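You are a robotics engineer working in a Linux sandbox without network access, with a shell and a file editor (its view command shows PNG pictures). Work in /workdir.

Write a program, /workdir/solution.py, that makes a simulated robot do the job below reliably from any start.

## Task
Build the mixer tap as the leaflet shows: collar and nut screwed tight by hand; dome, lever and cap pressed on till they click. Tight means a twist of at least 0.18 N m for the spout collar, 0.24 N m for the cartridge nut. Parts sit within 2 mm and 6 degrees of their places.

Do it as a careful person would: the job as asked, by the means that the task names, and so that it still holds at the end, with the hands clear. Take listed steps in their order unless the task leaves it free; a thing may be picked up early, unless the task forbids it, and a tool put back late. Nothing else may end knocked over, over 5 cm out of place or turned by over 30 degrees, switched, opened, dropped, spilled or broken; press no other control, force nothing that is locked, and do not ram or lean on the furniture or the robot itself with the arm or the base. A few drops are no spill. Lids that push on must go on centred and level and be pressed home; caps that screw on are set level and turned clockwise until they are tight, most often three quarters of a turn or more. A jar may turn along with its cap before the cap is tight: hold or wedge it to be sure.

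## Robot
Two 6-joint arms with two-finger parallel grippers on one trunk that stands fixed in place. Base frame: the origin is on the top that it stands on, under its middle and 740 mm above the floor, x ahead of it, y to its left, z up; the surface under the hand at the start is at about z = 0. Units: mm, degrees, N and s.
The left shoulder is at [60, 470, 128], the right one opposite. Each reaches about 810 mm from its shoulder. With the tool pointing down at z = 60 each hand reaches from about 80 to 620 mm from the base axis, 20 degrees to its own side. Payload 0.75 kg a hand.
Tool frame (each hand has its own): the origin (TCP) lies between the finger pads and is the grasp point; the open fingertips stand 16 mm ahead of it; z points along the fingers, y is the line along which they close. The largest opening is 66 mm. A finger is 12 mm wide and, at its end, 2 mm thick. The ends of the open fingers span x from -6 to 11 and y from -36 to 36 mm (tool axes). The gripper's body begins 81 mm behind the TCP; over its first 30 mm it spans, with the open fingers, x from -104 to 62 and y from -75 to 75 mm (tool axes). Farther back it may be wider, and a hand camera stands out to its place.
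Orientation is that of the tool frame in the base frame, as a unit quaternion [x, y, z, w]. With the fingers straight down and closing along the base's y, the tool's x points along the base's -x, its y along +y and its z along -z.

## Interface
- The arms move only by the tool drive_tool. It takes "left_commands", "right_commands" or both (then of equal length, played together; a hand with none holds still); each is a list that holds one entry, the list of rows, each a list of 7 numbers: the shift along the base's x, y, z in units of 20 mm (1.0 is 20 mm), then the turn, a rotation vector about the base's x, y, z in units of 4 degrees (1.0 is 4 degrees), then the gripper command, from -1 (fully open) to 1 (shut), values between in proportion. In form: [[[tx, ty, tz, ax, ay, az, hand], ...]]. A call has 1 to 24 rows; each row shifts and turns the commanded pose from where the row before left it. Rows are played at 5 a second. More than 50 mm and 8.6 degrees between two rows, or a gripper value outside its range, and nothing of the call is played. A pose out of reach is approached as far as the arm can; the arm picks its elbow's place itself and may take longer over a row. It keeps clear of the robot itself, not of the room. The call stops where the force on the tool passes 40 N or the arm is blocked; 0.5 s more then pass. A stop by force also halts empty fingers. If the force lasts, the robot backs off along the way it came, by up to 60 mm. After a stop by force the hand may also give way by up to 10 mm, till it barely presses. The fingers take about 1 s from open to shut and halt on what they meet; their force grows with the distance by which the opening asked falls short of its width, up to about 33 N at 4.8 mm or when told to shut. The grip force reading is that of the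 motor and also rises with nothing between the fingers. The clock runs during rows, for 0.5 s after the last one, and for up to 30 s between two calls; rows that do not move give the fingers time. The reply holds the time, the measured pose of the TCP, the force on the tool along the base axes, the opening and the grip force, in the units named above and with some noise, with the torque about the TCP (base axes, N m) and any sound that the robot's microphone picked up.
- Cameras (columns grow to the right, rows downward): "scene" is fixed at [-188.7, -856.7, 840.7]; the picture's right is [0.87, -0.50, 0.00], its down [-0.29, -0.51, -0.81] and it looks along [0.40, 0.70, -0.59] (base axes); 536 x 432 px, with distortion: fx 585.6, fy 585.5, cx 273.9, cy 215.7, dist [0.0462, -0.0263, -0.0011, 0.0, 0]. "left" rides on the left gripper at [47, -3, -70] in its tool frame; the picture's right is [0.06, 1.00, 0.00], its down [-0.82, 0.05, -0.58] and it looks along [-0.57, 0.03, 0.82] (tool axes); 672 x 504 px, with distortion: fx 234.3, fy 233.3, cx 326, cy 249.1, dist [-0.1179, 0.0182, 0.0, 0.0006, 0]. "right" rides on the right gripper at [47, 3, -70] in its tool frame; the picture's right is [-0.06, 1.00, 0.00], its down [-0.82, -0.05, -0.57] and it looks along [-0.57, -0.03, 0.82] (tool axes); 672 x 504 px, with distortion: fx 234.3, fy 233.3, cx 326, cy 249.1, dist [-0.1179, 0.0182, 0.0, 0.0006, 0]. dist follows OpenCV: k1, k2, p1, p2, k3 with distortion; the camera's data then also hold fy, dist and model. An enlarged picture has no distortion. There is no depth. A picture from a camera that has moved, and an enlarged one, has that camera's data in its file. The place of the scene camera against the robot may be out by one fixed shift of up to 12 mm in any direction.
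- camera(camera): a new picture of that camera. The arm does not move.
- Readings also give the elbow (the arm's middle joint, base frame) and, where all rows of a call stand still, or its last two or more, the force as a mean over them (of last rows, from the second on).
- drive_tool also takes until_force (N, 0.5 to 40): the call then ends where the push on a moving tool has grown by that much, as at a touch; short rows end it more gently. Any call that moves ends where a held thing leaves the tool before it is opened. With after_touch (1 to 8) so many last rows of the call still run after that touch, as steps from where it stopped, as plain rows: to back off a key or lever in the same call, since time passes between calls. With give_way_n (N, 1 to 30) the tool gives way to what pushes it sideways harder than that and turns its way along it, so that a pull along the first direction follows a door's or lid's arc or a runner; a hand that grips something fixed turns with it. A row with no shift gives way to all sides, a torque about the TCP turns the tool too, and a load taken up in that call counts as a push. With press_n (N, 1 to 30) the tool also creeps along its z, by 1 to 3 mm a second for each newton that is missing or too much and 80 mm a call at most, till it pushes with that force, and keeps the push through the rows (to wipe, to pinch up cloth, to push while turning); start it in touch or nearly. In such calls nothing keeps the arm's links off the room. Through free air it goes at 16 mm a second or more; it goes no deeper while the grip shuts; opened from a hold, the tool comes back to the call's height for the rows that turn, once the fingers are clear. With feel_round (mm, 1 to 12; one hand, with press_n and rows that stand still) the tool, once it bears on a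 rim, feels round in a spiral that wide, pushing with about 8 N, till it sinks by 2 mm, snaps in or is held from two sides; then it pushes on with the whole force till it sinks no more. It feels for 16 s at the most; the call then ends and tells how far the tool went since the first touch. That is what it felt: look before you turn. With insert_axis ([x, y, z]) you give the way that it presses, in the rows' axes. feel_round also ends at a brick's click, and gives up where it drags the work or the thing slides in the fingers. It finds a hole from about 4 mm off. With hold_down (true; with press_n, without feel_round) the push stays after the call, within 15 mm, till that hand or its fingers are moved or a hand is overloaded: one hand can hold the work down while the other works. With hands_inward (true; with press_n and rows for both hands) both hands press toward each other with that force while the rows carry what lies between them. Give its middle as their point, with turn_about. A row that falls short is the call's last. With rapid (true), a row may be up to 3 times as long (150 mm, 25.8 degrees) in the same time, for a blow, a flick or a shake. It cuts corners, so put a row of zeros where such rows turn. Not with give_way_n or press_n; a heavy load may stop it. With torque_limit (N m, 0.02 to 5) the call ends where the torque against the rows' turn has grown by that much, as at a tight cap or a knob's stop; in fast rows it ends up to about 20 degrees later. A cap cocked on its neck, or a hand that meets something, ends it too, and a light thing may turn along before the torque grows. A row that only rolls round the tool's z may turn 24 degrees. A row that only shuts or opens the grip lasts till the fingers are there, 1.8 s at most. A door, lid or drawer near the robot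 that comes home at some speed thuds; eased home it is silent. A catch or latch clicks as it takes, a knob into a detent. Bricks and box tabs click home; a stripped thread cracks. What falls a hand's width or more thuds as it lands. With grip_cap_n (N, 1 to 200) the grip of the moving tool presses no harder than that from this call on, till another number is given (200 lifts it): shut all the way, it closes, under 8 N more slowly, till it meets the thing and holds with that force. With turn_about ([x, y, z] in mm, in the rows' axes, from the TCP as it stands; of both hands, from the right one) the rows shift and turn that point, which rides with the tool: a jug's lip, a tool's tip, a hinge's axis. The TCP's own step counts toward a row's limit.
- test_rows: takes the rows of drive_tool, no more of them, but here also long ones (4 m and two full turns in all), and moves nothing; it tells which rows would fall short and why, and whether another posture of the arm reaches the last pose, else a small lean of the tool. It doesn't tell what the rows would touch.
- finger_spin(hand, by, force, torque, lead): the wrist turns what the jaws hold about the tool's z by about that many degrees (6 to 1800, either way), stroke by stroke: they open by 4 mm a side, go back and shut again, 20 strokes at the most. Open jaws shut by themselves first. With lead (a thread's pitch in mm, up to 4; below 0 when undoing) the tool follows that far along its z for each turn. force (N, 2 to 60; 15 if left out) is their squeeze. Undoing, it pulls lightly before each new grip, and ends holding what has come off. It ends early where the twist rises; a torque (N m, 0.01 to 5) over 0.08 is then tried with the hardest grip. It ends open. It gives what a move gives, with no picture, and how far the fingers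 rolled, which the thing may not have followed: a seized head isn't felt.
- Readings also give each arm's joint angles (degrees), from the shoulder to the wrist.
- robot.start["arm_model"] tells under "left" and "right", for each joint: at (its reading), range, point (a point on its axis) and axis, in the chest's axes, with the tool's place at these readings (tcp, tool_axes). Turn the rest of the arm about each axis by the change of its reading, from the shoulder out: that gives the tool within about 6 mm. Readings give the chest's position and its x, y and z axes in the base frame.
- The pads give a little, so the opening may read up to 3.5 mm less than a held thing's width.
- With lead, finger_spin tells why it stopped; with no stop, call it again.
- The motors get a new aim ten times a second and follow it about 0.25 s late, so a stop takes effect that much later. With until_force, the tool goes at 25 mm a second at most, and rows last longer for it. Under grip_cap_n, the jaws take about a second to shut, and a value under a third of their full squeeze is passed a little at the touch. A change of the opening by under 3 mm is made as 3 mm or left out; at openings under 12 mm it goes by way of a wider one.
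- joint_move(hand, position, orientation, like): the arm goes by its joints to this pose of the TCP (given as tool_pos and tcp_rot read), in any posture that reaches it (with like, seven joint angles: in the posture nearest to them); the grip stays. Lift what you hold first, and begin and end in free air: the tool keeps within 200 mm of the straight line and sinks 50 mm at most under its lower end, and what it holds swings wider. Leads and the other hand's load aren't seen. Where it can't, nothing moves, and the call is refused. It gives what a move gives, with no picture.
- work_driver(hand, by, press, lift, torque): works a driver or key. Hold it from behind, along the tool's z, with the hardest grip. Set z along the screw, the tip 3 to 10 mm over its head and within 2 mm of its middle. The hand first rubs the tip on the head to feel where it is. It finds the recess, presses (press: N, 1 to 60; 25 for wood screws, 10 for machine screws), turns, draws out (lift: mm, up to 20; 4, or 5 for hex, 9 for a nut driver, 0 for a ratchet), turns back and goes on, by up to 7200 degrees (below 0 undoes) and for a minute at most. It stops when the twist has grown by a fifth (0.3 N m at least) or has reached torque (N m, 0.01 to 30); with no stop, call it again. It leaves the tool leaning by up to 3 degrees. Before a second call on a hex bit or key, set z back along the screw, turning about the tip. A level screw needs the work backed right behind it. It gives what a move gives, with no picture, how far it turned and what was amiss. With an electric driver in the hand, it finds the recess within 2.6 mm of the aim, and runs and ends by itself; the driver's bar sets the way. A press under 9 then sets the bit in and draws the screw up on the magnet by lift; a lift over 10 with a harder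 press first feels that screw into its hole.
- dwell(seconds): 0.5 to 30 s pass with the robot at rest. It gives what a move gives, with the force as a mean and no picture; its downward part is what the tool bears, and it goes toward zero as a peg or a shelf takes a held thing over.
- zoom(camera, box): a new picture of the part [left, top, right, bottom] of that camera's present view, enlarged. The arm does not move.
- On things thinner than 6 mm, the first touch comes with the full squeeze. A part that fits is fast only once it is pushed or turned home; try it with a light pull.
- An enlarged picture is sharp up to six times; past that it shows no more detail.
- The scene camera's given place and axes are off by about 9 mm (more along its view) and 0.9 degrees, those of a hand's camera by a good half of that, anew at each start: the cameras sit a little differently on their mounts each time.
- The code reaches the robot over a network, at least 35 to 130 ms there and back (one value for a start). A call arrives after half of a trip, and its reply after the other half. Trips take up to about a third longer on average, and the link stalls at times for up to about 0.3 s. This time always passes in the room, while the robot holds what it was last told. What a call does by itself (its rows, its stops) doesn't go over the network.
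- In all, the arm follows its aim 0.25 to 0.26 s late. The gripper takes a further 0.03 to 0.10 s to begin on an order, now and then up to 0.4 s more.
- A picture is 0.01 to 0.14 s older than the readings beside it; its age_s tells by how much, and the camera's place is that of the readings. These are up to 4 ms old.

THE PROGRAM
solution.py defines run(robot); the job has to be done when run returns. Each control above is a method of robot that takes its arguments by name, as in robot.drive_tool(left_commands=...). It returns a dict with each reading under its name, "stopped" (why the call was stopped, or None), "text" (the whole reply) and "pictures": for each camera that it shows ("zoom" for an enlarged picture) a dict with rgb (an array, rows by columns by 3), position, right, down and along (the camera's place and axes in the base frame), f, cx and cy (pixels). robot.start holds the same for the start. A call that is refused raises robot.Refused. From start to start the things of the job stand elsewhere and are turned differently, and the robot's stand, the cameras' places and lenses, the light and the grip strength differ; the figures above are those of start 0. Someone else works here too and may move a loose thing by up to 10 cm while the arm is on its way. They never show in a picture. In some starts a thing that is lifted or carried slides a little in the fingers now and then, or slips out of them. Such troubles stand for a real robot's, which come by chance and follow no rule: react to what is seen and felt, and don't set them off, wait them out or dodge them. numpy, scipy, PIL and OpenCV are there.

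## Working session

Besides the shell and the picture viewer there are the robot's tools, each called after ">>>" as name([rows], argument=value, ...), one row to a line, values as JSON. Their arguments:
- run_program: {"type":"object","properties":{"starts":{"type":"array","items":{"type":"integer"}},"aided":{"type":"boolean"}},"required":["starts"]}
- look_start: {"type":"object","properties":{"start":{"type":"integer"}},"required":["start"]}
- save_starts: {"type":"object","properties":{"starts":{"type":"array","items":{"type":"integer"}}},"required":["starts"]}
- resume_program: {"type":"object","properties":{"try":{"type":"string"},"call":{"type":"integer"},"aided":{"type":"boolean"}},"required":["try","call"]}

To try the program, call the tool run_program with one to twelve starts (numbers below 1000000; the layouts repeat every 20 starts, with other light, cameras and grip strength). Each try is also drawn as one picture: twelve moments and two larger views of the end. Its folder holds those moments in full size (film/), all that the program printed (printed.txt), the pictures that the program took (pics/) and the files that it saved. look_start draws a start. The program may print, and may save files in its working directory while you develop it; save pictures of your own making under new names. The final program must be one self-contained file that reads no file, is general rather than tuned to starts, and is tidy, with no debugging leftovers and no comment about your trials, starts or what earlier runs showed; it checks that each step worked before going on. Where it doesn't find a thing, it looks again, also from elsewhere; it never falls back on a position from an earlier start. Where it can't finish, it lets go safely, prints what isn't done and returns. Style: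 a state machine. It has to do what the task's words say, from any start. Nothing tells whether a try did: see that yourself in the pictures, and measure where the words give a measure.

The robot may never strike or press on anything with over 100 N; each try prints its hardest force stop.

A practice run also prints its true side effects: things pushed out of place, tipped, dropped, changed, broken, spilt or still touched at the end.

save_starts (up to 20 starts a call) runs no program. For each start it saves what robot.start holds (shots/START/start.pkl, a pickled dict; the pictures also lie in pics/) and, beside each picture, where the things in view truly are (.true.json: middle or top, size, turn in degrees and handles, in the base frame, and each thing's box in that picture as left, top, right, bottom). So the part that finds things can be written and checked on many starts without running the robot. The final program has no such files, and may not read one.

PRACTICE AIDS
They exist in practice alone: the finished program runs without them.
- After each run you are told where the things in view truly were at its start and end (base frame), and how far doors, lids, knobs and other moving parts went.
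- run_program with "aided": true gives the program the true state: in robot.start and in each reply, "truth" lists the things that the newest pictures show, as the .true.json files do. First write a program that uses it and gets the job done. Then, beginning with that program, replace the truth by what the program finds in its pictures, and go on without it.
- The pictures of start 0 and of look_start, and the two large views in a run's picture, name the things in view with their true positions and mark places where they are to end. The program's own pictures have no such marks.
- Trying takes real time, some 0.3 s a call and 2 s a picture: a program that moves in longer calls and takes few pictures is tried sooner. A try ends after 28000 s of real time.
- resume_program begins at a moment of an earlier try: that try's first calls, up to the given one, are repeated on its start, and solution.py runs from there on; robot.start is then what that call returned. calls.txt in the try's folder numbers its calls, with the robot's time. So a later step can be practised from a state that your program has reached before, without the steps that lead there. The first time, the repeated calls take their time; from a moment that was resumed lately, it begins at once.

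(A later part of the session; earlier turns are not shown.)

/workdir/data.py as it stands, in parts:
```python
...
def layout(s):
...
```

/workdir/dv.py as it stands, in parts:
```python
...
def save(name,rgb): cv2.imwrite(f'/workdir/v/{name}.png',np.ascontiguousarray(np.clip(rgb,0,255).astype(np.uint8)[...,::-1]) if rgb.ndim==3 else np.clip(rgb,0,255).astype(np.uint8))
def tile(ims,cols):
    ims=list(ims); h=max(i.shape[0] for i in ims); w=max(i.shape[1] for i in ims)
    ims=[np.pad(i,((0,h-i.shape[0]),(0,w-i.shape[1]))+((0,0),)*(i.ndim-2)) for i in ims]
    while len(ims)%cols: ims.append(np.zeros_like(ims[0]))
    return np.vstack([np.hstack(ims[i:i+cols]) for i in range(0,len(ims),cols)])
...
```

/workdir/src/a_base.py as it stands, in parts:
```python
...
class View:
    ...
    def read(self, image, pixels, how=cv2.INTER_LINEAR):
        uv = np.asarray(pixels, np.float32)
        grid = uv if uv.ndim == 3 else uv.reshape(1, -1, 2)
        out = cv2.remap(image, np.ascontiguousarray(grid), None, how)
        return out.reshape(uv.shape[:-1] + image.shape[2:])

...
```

```bash
cd /workdir && cat src/b_slab.py; cat data.py dv.py off.py dry.py t25.py
```

```text
# ---------------------------------------------------------------- the granite slab as a landmark

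SLAB_TOP = 50.0
SLAB_HALF = np.array([75.0, 85.0])
DOTS = np.array([[-45.0, 50.0, SLAB_TOP], [-45.0, -50.0, SLAB_TOP]])
DOT_RADIUS = 8.0


def dot_colours(rgb):
    """How red and how blue each pixel is."""
    r, g, b = np.moveaxis(rgb.astype(np.float32), -1, 0)
    total = r + g + b + 30
    return (r - 2 * g + b) / total, (b - r) / total


def find_dots(view, around, reach):
    """The pixels of the red and the blue dot, searched for round a place; None if not both show."""
    grid = level_grid(around[0] - reach, around[0] + reach, around[1] - reach, around[1] + reach, SLAB_TOP, 1.0)
    pixels = view.pixels(grid)
    colours = dot_colours(view.read(view.rgb, pixels))
    grey = view.read(view.grey, pixels)
    speckle = blur(np.abs(grey - blur(grey, 3)) / (blur(grey, 3) + 20), 10)
    found = []
    for colour in colours:
        score = blur(colour, 4) - blur(colour, 12)
        peaks = np.argwhere((score == cv2.dilate(score, np.ones((15, 15)))) & (score > 0.04))
        found.append([(score[tuple(p)], p) for p in peaks])
    pairs = [(min(a, b) * speckle[tuple((p + q) // 2)], p, q) for a, p in found[0] for b, q in found[1]
             if abs(size(p - q) - 100) < 16 and speckle[tuple((p + q) // 2)] > 0.04]
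    if not pairs:
        return None
    middles = []
    for which, cell in enumerate(max(pairs, key=lambda pair: pair[0])[1:]):
        middle = grid[tuple(cell)]
        for _ in range(2):
            patch = middle + level_grid(-13, 13, -13, 13, 0, 0.25)
            pixels = view.pixels(patch)
            if not view.shows(pixels[20:-20, 20:-20]).all():
                return None
            r, g, b = np.moveaxis(view.read(view.rgb.astype(np.float32), pixels), -1, 0)
            colour, radius = b - r if which else r - g, np.linalg.norm(patch - middle, axis=-1)
            inner, outer = np.median(colour[radius < 5]), np.median(colour[radius > 11])
            weight = np.clip(((colour - outer) / (inner - outer + 1e-6) - 0.3) / 0.4, 0, 1) * (radius < 12)
            if not 0.6 < weight.sum() / 16 / (np.pi * DOT_RADIUS ** 2) < 1.5:
                return None
            middle = (patch * weight[..., None]).sum((0, 1)) / weight.sum()
        middles.append(middle)
    return view.pixels(middles)


def fit_camera(view, points, pixels, prior):
    """Moves the view's camera till the points fall on their pixels; gives the misses in pixels."""
    step = descend(lambda x: (view.pixels(points, moved(view.T, x)) - pixels).ravel(),
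                   np.repeat(prior, 3), (np.inf, 2.0, 1.0, 0.5, 0.3))
    view.T = moved(view.T, step)
    return np.linalg.norm(pixels - view.pixels(points), axis=1)


class Slab:
    """A map of the slab's speckles, learned at the start, that tells where a camera truly is."""

    CELL = 0.75

    def __init__(self):
        self.grid = level_grid(-SLAB_HALF[0], SLAB_HALF[0], -SLAB_HALF[1], SLAB_HALF[1], SLAB_TOP, self.CELL)
        self.image = self.known = None

    @staticmethod
    def _speckles(view, grid):
        grey = view.read(view.grey, view.pixels(grid), cv2.INTER_CUBIC)
        grey = grey - blur(grey, 6)
        return grey / np.sqrt(blur(grey * grey, 6) + 9)

    def _open_to(self, view):
        """The cells that neither the fingers nor the column hide."""
        seen = view.shows(view.pixels(self.grid))
        for height in np.arange(SLAB_TOP, min(166, view.eye[2]), 6):
            share = (height - SLAB_TOP) / (view.eye[2] - SLAB_TOP)
            crossing = self.grid + share * (view.eye - self.grid)
            seen &= np.hypot(crossing[..., 0], crossing[..., 1]) > 32 - 6 * (height > 95)
        return seen

    def draw(self, views):
        images = np.array([self._speckles(view, self.grid) for view in views])
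        weights = np.array([self._open_to(view) * (view.eye[2] - SLAB_TOP) ** 2
                            / np.linalg.norm(self.grid - view.eye, axis=-1) ** 4 for view in views])
        self.known = weights.sum(0) > 0
        self.image = ((images * weights).sum(0) / (weights.sum(0) + 1e-15)).astype(np.float32)

    def _match(self, view, reach, step, least):
        """Points of the map and the pixels where the view shows them."""
        half, margin = 12, (reach + 0.01) * self.CELL
        grid = level_grid(-SLAB_HALF[0] - margin, SLAB_HALF[0] + margin,
                          -SLAB_HALF[1] - margin, SLAB_HALF[1] + margin, SLAB_TOP, self.CELL)
        image = self._speckles(view, grid)
        points, seen = [], []
        for i in range(half + 3, self.image.shape[0] - half - 3, step):
            for j in range(half + 3, self.image.shape[1] - half - 3, step):
                rows, columns = slice(i - half, i + half + 1), slice(j - half, j + half + 1)
                if not self.known[rows, columns].all():
                    continue
                window = image[i - half:i + half + 1 + 2 * reach, j - half:j + half + 1 + 2 * reach]
                score = cv2.matchTemplate(window, self.image[rows, columns], cv2.TM_CCOEFF_NORMED)
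                peak = summit(score) if score.max() > least else None
                if peak is not None:
                    points.append(self.grid[i, j])
                    seen.append(grid[i, j] + np.r_[peak, 0] * self.CELL)
        return np.reshape(points, (-1, 3)), np.reshape(seen, (-1, 3))

    def locate(self, view, reach=12):
        """Corrects the view's pose; gives the matched points and pixels, or None if too few show."""
        guess = view.T
        points, seen = self._match(view, reach, 16, 0.55)
        if len(points) >= 8:
            _, agree = cv2.estimateAffine2D(points[:, :2].copy(), seen[:, :2].copy(), ransacReprojThreshold=2.0)
            agree = np.zeros(len(points), bool) if agree is None else agree.ravel() > 0
            points, seen = points[agree], seen[agree]
        for _ in range(2):
            if len(points) >= 8:
                fit_camera(view, points, view.pixels(seen), (0.02, 0.06))
                points, seen = self._match(view, 3, 12, 0.65)
        if len(points) >= 25:
            pixels = view.pixels(seen)
            good = fit_camera(view, points, pixels, (0.005, 0.015)) < 0.5
            if good.sum() >= 25 and np.linalg.svd(points[good] - points[good].mean(0))[1][1] > 100:
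                return points[good], pixels[good]
        view.T = guess
        return None

    def learn(self, views):
        """Makes the map from views whose poses are rough, and finds their true poses with it."""
        dots = {view: find_dots(view, DOTS.mean(0), 150) for view in views}
        dots = {view: pixels for view, pixels in dots.items() if pixels is not None}
        for view, pixels in dots.items():
            fit_camera(view, DOTS, pixels, (0.02, 0.15))
        for first in sorted(dots, key=lambda view: -self._open_to(view).mean() * unit(view.eye - SLAB_TOP * Z)[2]):
            for _ in range(2):
                self.draw([first])
                matches = {view: self.locate(view, 24) for view in dots}
                matches = {view: match for view, match in matches.items() if match is not None}
                if len(matches) < 4 or first not in matches:
                    break
                self._adjust(first, matches, dots)
            else:
                self.draw(list(matches))
                return True
        return False

    @staticmethod
    def _adjust(first, matches, dots):
        """Fits all cameras at once; the map's points stay on the rays of the first one."""
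        views = list(matches)
        rays = {view: (matches[view][0] - first.eye) @ first.T[:3, :3] for view in views}

        def misses(view, x):
            T, anchor = moved(view.T, x[:6]), moved(first.T, x[6:])
            ray = rays[view] @ anchor[:3, :3].T
            points = anchor[:3, 3] + ray * ((SLAB_TOP - anchor[2, 3]) / ray[:, 2:])
            return np.r_[view.pixels(points, T) - matches[view][1], view.pixels(DOTS, T) - dots[view]].ravel()

        for soft in (np.inf, np.inf, 1.0, 0.4, 0.2, 0.2):
            blocks, values = [], []
            for k, view in enumerate(views):
                now, slopes = linearised(lambda x: misses(view, x), np.zeros(12))
                weight = 1 / np.sqrt(1 + (now / soft) ** 2)
                block = np.zeros((len(now), len(views), 6))
                block[:, k] += slopes[:, :6]
                block[:, views.index(first)] += slopes[:, 6:]
                blocks.append(block.reshape(len(now), -1) * weight[:, None])
                values.append(-now * weight)
            for view, step in zip(views, solve(np.vstack(blocks), np.concatenate(values), 0.003).reshape(-1, 6)):
                view.T = moved(view.T, step)
exec(open('/workdir/dv.py').read())
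NAMES = {'lower slide ring': 'slide ring', 'upper slide ring': 'slide ring', 'spout': 'tap spout', 'collar': 'spout collar', 'cartridge': 'tap cartridge', 'nut': 'cartridge nut', 'dome': 'dome cover', 'lever': 'tap lever', 'cap': 'lever cap'}
def layout(s):
    run=f"{'027' if s<10 else '028'}_start{s}"; d='/workdir/runs/'+run
    c=f'/tmp/lay{s}.pkl'
    log=pickle.load(open(d+'/log.pkl','rb')); S=pickle.load(open(d+'/state.pkl','rb')); notes=dict(pickle.load(open(d+'/notes.pkl','rb')))
    files=sorted(glob.glob(d+'/pics/*.png')); pics=[(i,k,p) for i,(n,kw,r) in enumerate(log) for k,p in r['pictures'].items()]
    free=pickle.load(open(c,'rb')) if os.path.exists(c) else {}
    out={}
    for kind in ('left','right','zoom'):
        fs=[f for f in files if f.endswith(f'_{kind}.png')]; ps=[x for x in pics if x[1]==kind]
        for f,(i,k,p) in zip(fs[::-1],ps[::-1]):
            st=S['views'].get(i)
            if not st: continue
            p=dict(p); p['rgb']=cv2.imread(f)[:,:,::-1].copy(); v=View(p,st['T']); v.tool=st['tool']; v.q=st['q']; v.hand=st['hand']; v.i=i; v.kind=kind; v.file=f
            if i not in free: free[i]=clear_of_fingers(v,st['tool'],st['opening'],1.0)
            v.free=free[i]; out[i]=v
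    pickle.dump(free,open(c,'wb'))
    V=[out[i] for i in sorted(out)]; things={}
    for n,kw,r in log:
        for t in r.get('truth') or []: things[t['name'], round(t['centre'][0]/30) if t['name']=='slide ring' else 0]=t
    o=np.array([*things['tap body',0]['centre'][:2],0.])
    for t in things.values(): t['c']=np.array(t['centre'])-o
    close={}
    for i,t in notes.items(): close.setdefault(t['name'],[]).append((out[i],out[i-1],np.array(t['centre'])-o))
    return dict(survey=V[:12],over=V[12:20],close=close,things=list(things.values()),log=log,S=S,o=o,dir=d)
def thing(L,name): return [t for t in L['things'] if t['name']==NAMES.get(name,name)]
class A: pass
def prep(L):
    V=L['over']+L['survey']; arms={}
    for h in ('left','right'):
        a=A(); w=[]
        for v in L['survey']:
            if v.hand==h:
                sl=v.pixels(level_grid(-70,70,-80,80,50,3)); t=v.read(v.tones,sl)[v.shows(sl)]; w.append(np.median(t[:,0]-t[:,2]))
        a.white=np.median(w); arms[h]=a
    for v in V+[x for c in L['close'].values() for y in c for x in y[:2]]: v.arm=arms[v.hand]
    t=thing(L,'mixer tap leaflet')[0]; R = rot((t['yaw'] + 90) * Z)
    foot = pose(t['c'] * [1, 1, 0] - 96.5 * R[:, 0], R @ rot(36 * Y))
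    L['leaflet']=box([0, -215, -60], [100, 215, 335]).placed(foot); L['foot']=foot
    L['fixed']=[box([*-SLAB_HALF, 0], [*SLAB_HALF, SLAB_TOP]),drum(26,50,163)]
    return V
"""dev: loads src modules into this namespace, and runs' pictures"""
import glob, pickle, json, time, sys, os
for _f in sorted(glob.glob('/workdir/src/[a-y]_*.py')):
    exec(compile(open(_f).read(),_f,'exec'),globals())
np.set_printoptions(precision=2,suppress=True,linewidth=170)
def camT(p): return pose(p['position'],squared_up(np.c_[p['right'],p['down'],p['along']]))
def loadrun(run,origin=None):
    run=glob.glob(f'/workdir/runs/{run}*')[0] if not os.path.isdir(f'/workdir/runs/{run}') else f'/workdir/runs/{run}'
    log=pickle.load(open(f'{run}/log.pkl','rb')); out=[]; last=None
    files={k:sorted(glob.glob(f'{run}/pics/*_{k}.png')) for k in ('left','right','scene','zoom')}
    if origin is None:
        t=[t for t in log[0][2].get('truth',[]) if t['name']=='tap body']
        origin=np.array([*t[0]['centre'][:2],0.]) if t else np.array([370,-15,0.])
    for i,(n,kw,r) in enumerate(log):
        if 'left_tool_pos' in r: last=r
        for k,p in r['pictures'].items():
            f=files[k].pop(0); p=dict(p); p['rgb']=cv2.imread(f)[:,:,::-1].copy()
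            v=View(p,shifted(camT(p),-origin)); v.T0=v.T.copy(); v.reading=last; v.cam=kw.get('camera',k); v.kind=k; v.i=i; v.file=f; v.truth=r.get('truth'); out.append(v)
    return log,out,origin
def save(name,rgb): cv2.imwrite(f'/workdir/v/{name}.png',np.ascontiguousarray(np.clip(rgb,0,255).astype(np.uint8)[...,::-1]) if rgb.ndim==3 else np.clip(rgb,0,255).astype(np.uint8))
def tile(ims,cols):
    ims=list(ims); h=max(i.shape[0] for i in ims); w=max(i.shape[1] for i in ims)
    ims=[np.pad(i,((0,h-i.shape[0]),(0,w-i.shape[1]))+((0,0),)*(i.ndim-2)) for i in ims]
    while len(ims)%cols: ims.append(np.zeros_like(ims[0]))
    return np.vstack([np.hstack(ims[i:i+cols]) for i in range(0,len(ims),cols)])
def loadviews(run):
    d=glob.glob(f'/workdir/runs/{run}*')[0]
    log=pickle.load(open(d+'/log.pkl','rb')); S=pickle.load(open(d+'/state.pkl','rb'))
    files=sorted(f for f in glob.glob(d+'/pics/*.png'))
    pics=[(i,k,p) for i,(n,kw,r) in enumerate(log) for k,p in r['pictures'].items()]
    out={}
    for kind in ('left','right','scene','zoom'):
        fs=[f for f in files if f.endswith(f'_{kind}.png')]; ps=[x for x in pics if x[1]==kind]
        for f,(i,k,p) in zip(fs[::-1],ps[::-1]):
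            s=S['views'].get(i)
            if not s: continue
            p=dict(p); p['rgb']=cv2.imread(f)[:,:,::-1].copy(); v=View(p,s['T']); v.tool=s['tool']; v.q=s['q']; v.hand=s['hand']; v.i=i; v.opening=s['opening']
            v.free=clear_of_fingers(v,s['tool'],s['opening'],1.0); v.n=int(os.path.basename(f)[:3]); out[v.n]=v
    return log,dict(sorted(out.items())),S
def overlay(v,shape,T,screens=(),scale=1.0,im=None,col=(0,255,0)):
    im=(cv2.resize(v.rgb,None,fx=scale,fy=scale,interpolation=cv2.INTER_CUBIC) if im is None else im).copy()
    P,N=visible_edges(shape,T,v,screens)
    if len(P):
        for p in (v.pixels(P)+.5)*scale-.5: cv2.circle(im,(int(p[0]*16),int(p[1]*16)),14,col,-1,cv2.LINE_AA,4)
    return im
def heat(views,T,rs,zs):
    H=np.zeros((len(zs),len(rs)))
    for v in views:
        g=cv2.GaussianBlur(v.tones,(0,0),0.8); gx=cv2.Sobel(g,-1,1,0)/8; gy=cv2.Sobel(g,-1,0,1)/8
        a=np.radians(np.arange(0,360,4.))
        for i,z in enumerate(zs):
            f=lambda a:v.pixels(carry(T,np.stack([rs[:,None]*np.cos(a),rs[:,None]*np.sin(a),np.full((len(rs),len(a)),z)],-1)))
            u=f(a).astype(np.float32); t=unit(f(a+1e-3)-f(a))
            G=np.linalg.norm(cv2.remap(gx,u[...,0],u[...,1],1)*t[...,1:]-cv2.remap(gy,u[...,0],u[...,1],1)*t[...,:1],axis=-1)
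            H[i]+=(G/(G+0.04)).mean(1)
    return H/len(views)
def peaks(H,rs,zs,n=10):
    from scipy.ndimage import maximum_filter
    P=np.argwhere(H==maximum_filter(H,5)); P=sorted(P,key=lambda p:-H[tuple(p)])[:n]
    return sorted([(round(float(rs[j]),1),round(float(zs[i]),1),round(float(H[i,j]),2)) for i,j in P],key=lambda p:-p[1])
def tilt(T): return between(T[:3,2],Z)
"""dev: offline rig from a checkpoint"""
import os
os.chdir('/tmp')
exec(open('/workdir/dv.py').read())
exec(open('/workdir/src/z_dev.py').read())
exec(open('/workdir/exp/common.py').read())
os.chdir('/workdir')
class Fake:
    class Refused(Exception): pass
    def __init__(s): s.start={}
def offrig(path):
    return restore(Fake(), path)
class Dry:
    """kinematic stand-in: joints go where Arm.command meant them to"""
    class Refused(Exception): pass
    def __init__(s): s.start={}; s.log=[0]; s.time=0
    def _lite(s,r): return r
    def attach(s,rig): s.rig=rig; rig.robot=s; s.r=dict(rig.reading)
    def set(s,arm,q):
        T=arm.chain.tool(q); h=arm.hand; s.r=dict(s.r); j=np.zeros(7); j[JOINTS]=q
        s.r[h+'_joint angles']=list(j); s.r[h+'_tool_pos']=list(T[:3,3]); s.r['stopped']=None; s.r['text']=''
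    def drive_tool(s,**kw):
        for arm in s.rig.arms:
            rows=kw.get(arm.hand+'_commands')
            if rows:
                assert len(rows[0])<=24
                s.time+=len(rows[0])/5+.5
                q=arm.q; c=arm.chain.joints(arm.aim,q)
                for _ in range(4): q=q+c-arm.command(q)
                s.set(arm,q); s.r[arm.hand+'_opening']=arm.jaws
        s.r['time_s']=s.time; s.log.append(0); return s.r
def dry(path):
    rig=offrig(path); Dry().attach(rig)
    class F:
        def __init__(s,shape,views,guess,*a,**k): s.T=guess; s.score=.6; s.count=100
    def pic(arm,*a):
        v=View(arm.rig.start['pictures'][arm.hand],arm.tool@arm.mount); v.arm=arm; v.q=arm.q; return v
    globals()['Fit']=F; Arm.picture=pic; Arm.close_up=pic; globals()['checkpoint']=lambda *a:None
    globals()['say']=print
    return rig
truth=lambda *a:[]
follow_tap=lambda *a:True
_set=Dry.set
def _set2(s,arm,q):
    _set(s,arm,q)
Dry.width=40
_dt=Dry.drive_tool
def _dt2(s,**kw):
    r=_dt(s,**kw)
    for arm in s.rig.arms:
        p=min((p for p in s.rig.parts if p.T is not None),key=lambda p:size(carry(p.T,p.grip*Z)-carry(arm.tool,PAD)))
        if arm.jaws==0: r[arm.hand+'_opening']=Dry.width
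    return r
Dry.drive_tool=_dt2
exec(open('/workdir/off.py').read())
exec(open(sys.argv[1]).read())
rig=dry(RESUME); main(rig); print('sim time',rig.robot.time)
exec(open('/workdir/data.py').read())
for s in map(int,sys.argv[1:]):
    L=layout(s); V=prep(L); c=pickle.load(open(f'/tmp/cand{s}.pkl','rb')); line=[]; t0=time.time(); out={}
    for p in leaflet_parts():
        T=c[p.name][1]; cl=[x for x in L['close'].get(NAMES[p.name],[]) if size(x[2]-carry(T,p.shape.middle))<30]
        if not cl or p.name.startswith('upper'): continue
        v,w,cen=cl[0]; t_=min(thing(L,p.name),key=lambda t:size(t['c']-cen))
        f=pinpoint(p.shape,[v],T,L['fixed']); out[p.name]=f.T
        d=carry(f.T,p.shape.middle-(2.7*Z if p.name=='cap' else 2.35*Z if p.name=='cartridge' else 0))-cen
        x=''
        if p.shape in (RING,COLLAR):
            o=COLLAR if p.shape is RING else RING; x=f' alt {Fit(o,[v],f.T@pose((p.shape.high-o.high)*Z),(1,1,1.5,3,3,.01)).score:.2f}'
        line.append(f"{p.name.split()[0][:4]} {f.score:.2f}{x} d{size(d):.1f} t{tilt(f.T)-t_['tilt']:.0f}"+('!!' if size(d)>3 or abs(tilt(f.T)-t_['tilt'])>4 else ''))
    print(s,round(time.time()-t0),'|'.join(line),flush=True); pickle.dump(out,open(f'/tmp/pin{s}.pkl','wb'))
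```

View /workdir/start0/pics/000_scene.png

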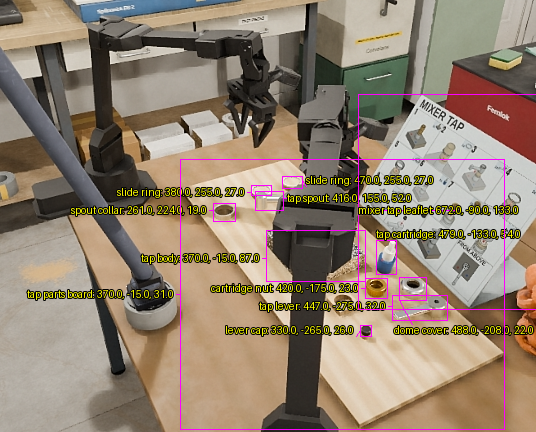

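```bash
cd /workdir && cat t22.py t24.py exp/e11.py exp/e10.py; ls runs/027_start0 runs/027_start0/pics | head -80; tail -30 runs/027_start0/printed.txt
```

```text
exec(open('/workdir/data.py').read())
for s in map(int,sys.argv[1:]):
    L=layout(s); V=prep(L); t=time.time(); S=Search(V,box([*-BOARD_HALF, 0], [*BOARD_HALF, BOARD_TOP]),L['fixed']+[L['leaflet']])
    out={}; P=leaflet_parts(); taken=list(L['fixed']); line=[]
    for k in (4,5,8,1,0,2,6,3,7):
        p=P[k]; sc,T=S.find(p,taken,100 if p.tint=='blue' else 25); p.T=T; taken+=p.solids()
        ts=thing(L,p.name); t_=min(ts,key=lambda t:size(carry(T,p.shape.middle)-t['c'])); d=size(carry(T,p.shape.middle)-t_['c'])
        r=max([a for a,U in S.runners if size(U[:3,3]-T[:3,3])>25 and not(k==0 and a>sc-.15)],default=0)
        out[p.name]=(sc,T); line.append(f"{p.name.split()[0][:4]} {sc:.2f}/{r:.2f} d{d:.0f} t{tilt(T)-t_['tilt']:.0f}"+('!!' if d>7 else ''))
    print(s,round(time.time()-t),'|'.join(line),flush=True)
    pickle.dump(out,open(f'/tmp/cand{s}.pkl','wb'))
exec(open('/workdir/data.py').read())
for s in map(int,sys.argv[1:]):
    L=layout(s); V=prep(L); t=time.time(); lf=find_leaflet(L['over'])
    mid=carry(lf.T,[-lf.half[0],0,20-lf.half[2]]); e=carry(inverse(L['foot']),mid)
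    print(s,'leaflet err',e,'yaw',round(heading(lf.T[:3,1])-heading(L['foot'][:3,1]),1),'half',lf.half[1].round(),end=' ')
    if s in (0,3,5,8,12,18,4):
        S=Search(V,box([*-BOARD_HALF, 0], [*BOARD_HALF, BOARD_TOP]),L['fixed']+[lf]); c=pickle.load(open(f'/tmp/cand{s}.pkl','rb')); taken=list(L['fixed'])
        for p in leaflet_parts(): p.T=c[p.name][1]; taken+=p.solids()
        sc,T=S.find(Part('nest',NEST,0,0,0,0,tint='wood'),taken,0); print([(round(a,2),U[:3,3].round()) for a,U in S.runners[:3]],end='')
    print(flush=True)
RESUME='/workdir/runs/020_start0/ck_cart_down.pkl'
def main(rig):
    arm = rig.arms[1]; part = rig.parts[4]
    arm.glide(part.at(116) @ inverse(arm.held), 3); let_go(arm, part); part.T = part.at(113.5); rig.solids[part.name] = part.solids(); park(arm.other)
    part = rig.parts[7]; arm = take(rig, part, arms=[arm]); goal = hover(arm, part); checkpoint(rig, 'lever_over')
    enter(arm, part, goal, 200.5)
    for z in (188, 183): arm.glide(goal(z), 3); tell(arm, f'down {z}', part)
    in_hand(arm, part); tr(rig, 'tap lever'); checkpoint(rig, 'lever_on')
    press(arm, part, (5, 10, 15, 20, 0)); in_hand(arm, part); tr(rig, 'tap lever', 'tap body')
    part.T = arm.tool @ arm.held; part.mounted = True; arm.set_jaws(54, rest=1); arm.cargo = np.zeros((0, 3)); rig.solids[part.name] = part.solids()
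    thumb(arm, part, 209.5, 12, (10, 20, 25, 30, 0)); arm.jaws = OPEN; arm.glide(raised(arm.tool, 10)); follow_tap(rig, arm.picture()); tr(rig, 'tap lever', 'tap body'); checkpoint(rig, 'lever_done')
    part = rig.parts[8]; arm = take(rig, part, arms=[arm]); goal = hover(arm, part); checkpoint(rig, 'cap_over')
    enter(arm, part, goal, 214.5, 4); in_hand(arm, part); tr(rig, 'lever cap')
    press(arm, part, (4, 8, 12, 0)); in_hand(arm, part); tr(rig, 'lever cap', 'tap lever'); checkpoint(rig, 'cap_on')
    arm.set_jaws(35, rest=1); arm.cargo = np.zeros((0, 3))
    thumb(arm, part, 219, 4, (10, 20, 25, 0)); arm.jaws = OPEN; arm.glide(raised(arm.tool, 10)); follow_tap(rig, arm.picture()); tr(rig, 'tap lever', 'lever cap', 'tap body')
def main(rig):
    arm = rig.arms[1]; arm.take_command(); out = []
    for place, lean in (([-90, -190, 12], 25), ([-100, -330, 12], 10)):
        arm.jaws = 0; place = np.array(place, float); b = bearing(arm, place); R = hand_axes(b, lean)
        T = lambda h: pose(place + h * Z - R @ [3.5, 0, 17], R)
        q = arm.posture(T(70)); q0 = arm.q; arm.follow([q0 + s * (q - q0) for s in eased(10)], rest=2)
        for k in range(30):
            arm.nudge(-4 * Z, rest=1)
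            say(carry(arm.tool, [3.5, 0, 17]), arm.reads('contact_force'))
            if arm.reads('contact_force')[2] > 7: break
        q = arm.q; u = along(b); w = along(b + 90)
        for F in (-10 * Z, -18 * Z, -25 * Z, -25 * Z + 6 * u, -25 * Z + 12 * u, -25 * Z + 6 * u, -25 * Z, -25 * Z + 5 * w, -25 * Z - 5 * w, -25 * Z, -15 * Z + 3 * u, -8 * Z):
            c0 = arm.chain.joints(arm.aim, q); c = arm.command(q) + arm.give(q, np.array([3.5, 0, 17]), F)
            try: arm.send([c0 + s * (c - c0) for s in (.33, .67, 1)], rest=3)
            except Stopped: say('stopped'); continue
            qq = arm.q; S = arm.slopes(qq); W = np.r_[arm.reads('contact_force'), arm.reads('wrist_torque')]
            tau = -(np.degrees(S[:3]).T @ W[:3] / 1000 + S[3:].T @ W[3:]); d = arm.chain.joints(arm.aim, qq) - qq + arm.chain.weight(qq) / STIFFNESS - SAG
            out.append((tau, d)); say('F', np.array([F @ u, F @ w, F[2]]), 'read', np.array([W[:3] @ u, W[:3] @ w, W[2]]), 'tau', tau, 'd', d, 'moved', qq - q)
        arm.nudge(100 * Z, rows=5)
    pickle.dump(out, open('k.pkl', 'wb'))
runs/027_start0:
calls.txt
ck_seen.pkl
film
film.png
log.pkl
log.txt
notes.pkl
pics
printed.txt
solution.py
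state.pkl

runs/027_start0/pics:
000_left.json
000_left.png
000_right.json
000_right.png
000_scene.json
000_scene.png
006_left.json
006_left.png
008_left.json
008_left.png
012_left.json
012_left.png
015_left.json
015_left.png
019_left.json
019_left.png
021_left.json
021_left.png
025_right.json
025_right.png
029_right.json
029_right.png
034_right.json
034_right.png
037_right.json
037_right.png
039_right.json
039_right.png
042_right.json
042_right.png
045_right.json
045_right.png
047_right.json
047_right.png
050_right.json
050_right.png
052_right.json
052_right.png
056_left.json
056_left.png
059_left.json
059_left.png
061_left.json
061_left.png
064_left.json
064_left.png
066_left.json
066_left.png
067_zoom.json
067_zoom.png
071_right.json
071_right.png
072_zoom.json
072_zoom.png
074_right.json
074_right.png
075_zoom.json
075_zoom.png
078_right.json
078_right.png
079_zoom.json
079_zoom.png
081_right.json
081_right.png
082_zoom.json
082_zoom.png
```

```bash
cd /workdir && cat > t26.py <<'EOF'
exec(open('/workdir/data.py').read())
ims=[]
for s,name in ((5,'tap cartridge'),(7,'tap cartridge'),(8,'tap cartridge'),(17,'tap cartridge'),(11,'tap lever'),(4,'tap cartridge')):
    L=layout(s); v,w,c=L['close'][name][0]
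    ims.append(cv2.resize(w.rgb,(560,420))); print(s,c,[ (t['name'],t['c'].round(),t['tilt'],t['yaw']) for t in L['things'] if t['name'] in (name,)])
save('m',tile(ims,3))
EOF
python t26.py; cat runs/027_start5/printed.txt | head; cat runs/027_start5/calls.txt | head -20
```

```text
5 [ 226. -198.   17.] [('tap cartridge', array([ 226., -198.,   17.]), 90, 91.0)]
7 [215. -34.  35.] [('tap cartridge', array([215., -34.,  35.]), 59, 137.0)]
8 [181.  38.  17.] [('tap cartridge', array([181.,  38.,  17.]), 90, 5.0)]
17 [ 249. -137.   18.] [('tap cartridge', array([ 249., -137.,   18.]), 90, 85.0)]
11 [ 231. -262.   11.] [('tap lever', array([ 231., -262.,   11.]), 22, 104.0)]
4 [ -30. -160.   56.] [('tap cartridge', array([ -30., -160.,   56.]), 0, -90.0)]
1 0.9 s joint_move
2 1.8 s joint_move
3 4.6 s drive_tool
4 9.6 s drive_tool
5 9.7 s camera
6 14.0 s drive_tool
7 14.1 s camera
8 20.4 s drive_tool
9 21.2 s drive_tool
10 21.4 s camera
11 26.1 s drive_tool
12 26.2 s camera
13 32.6 s drive_tool
14 34.2 s drive_tool
15 34.4 s camera
16 37.3 s drive_tool
17 37.4 s camera
18 41.7 s drive_tool
19 45.4 s drive_tool
20 45.5 s camera
```

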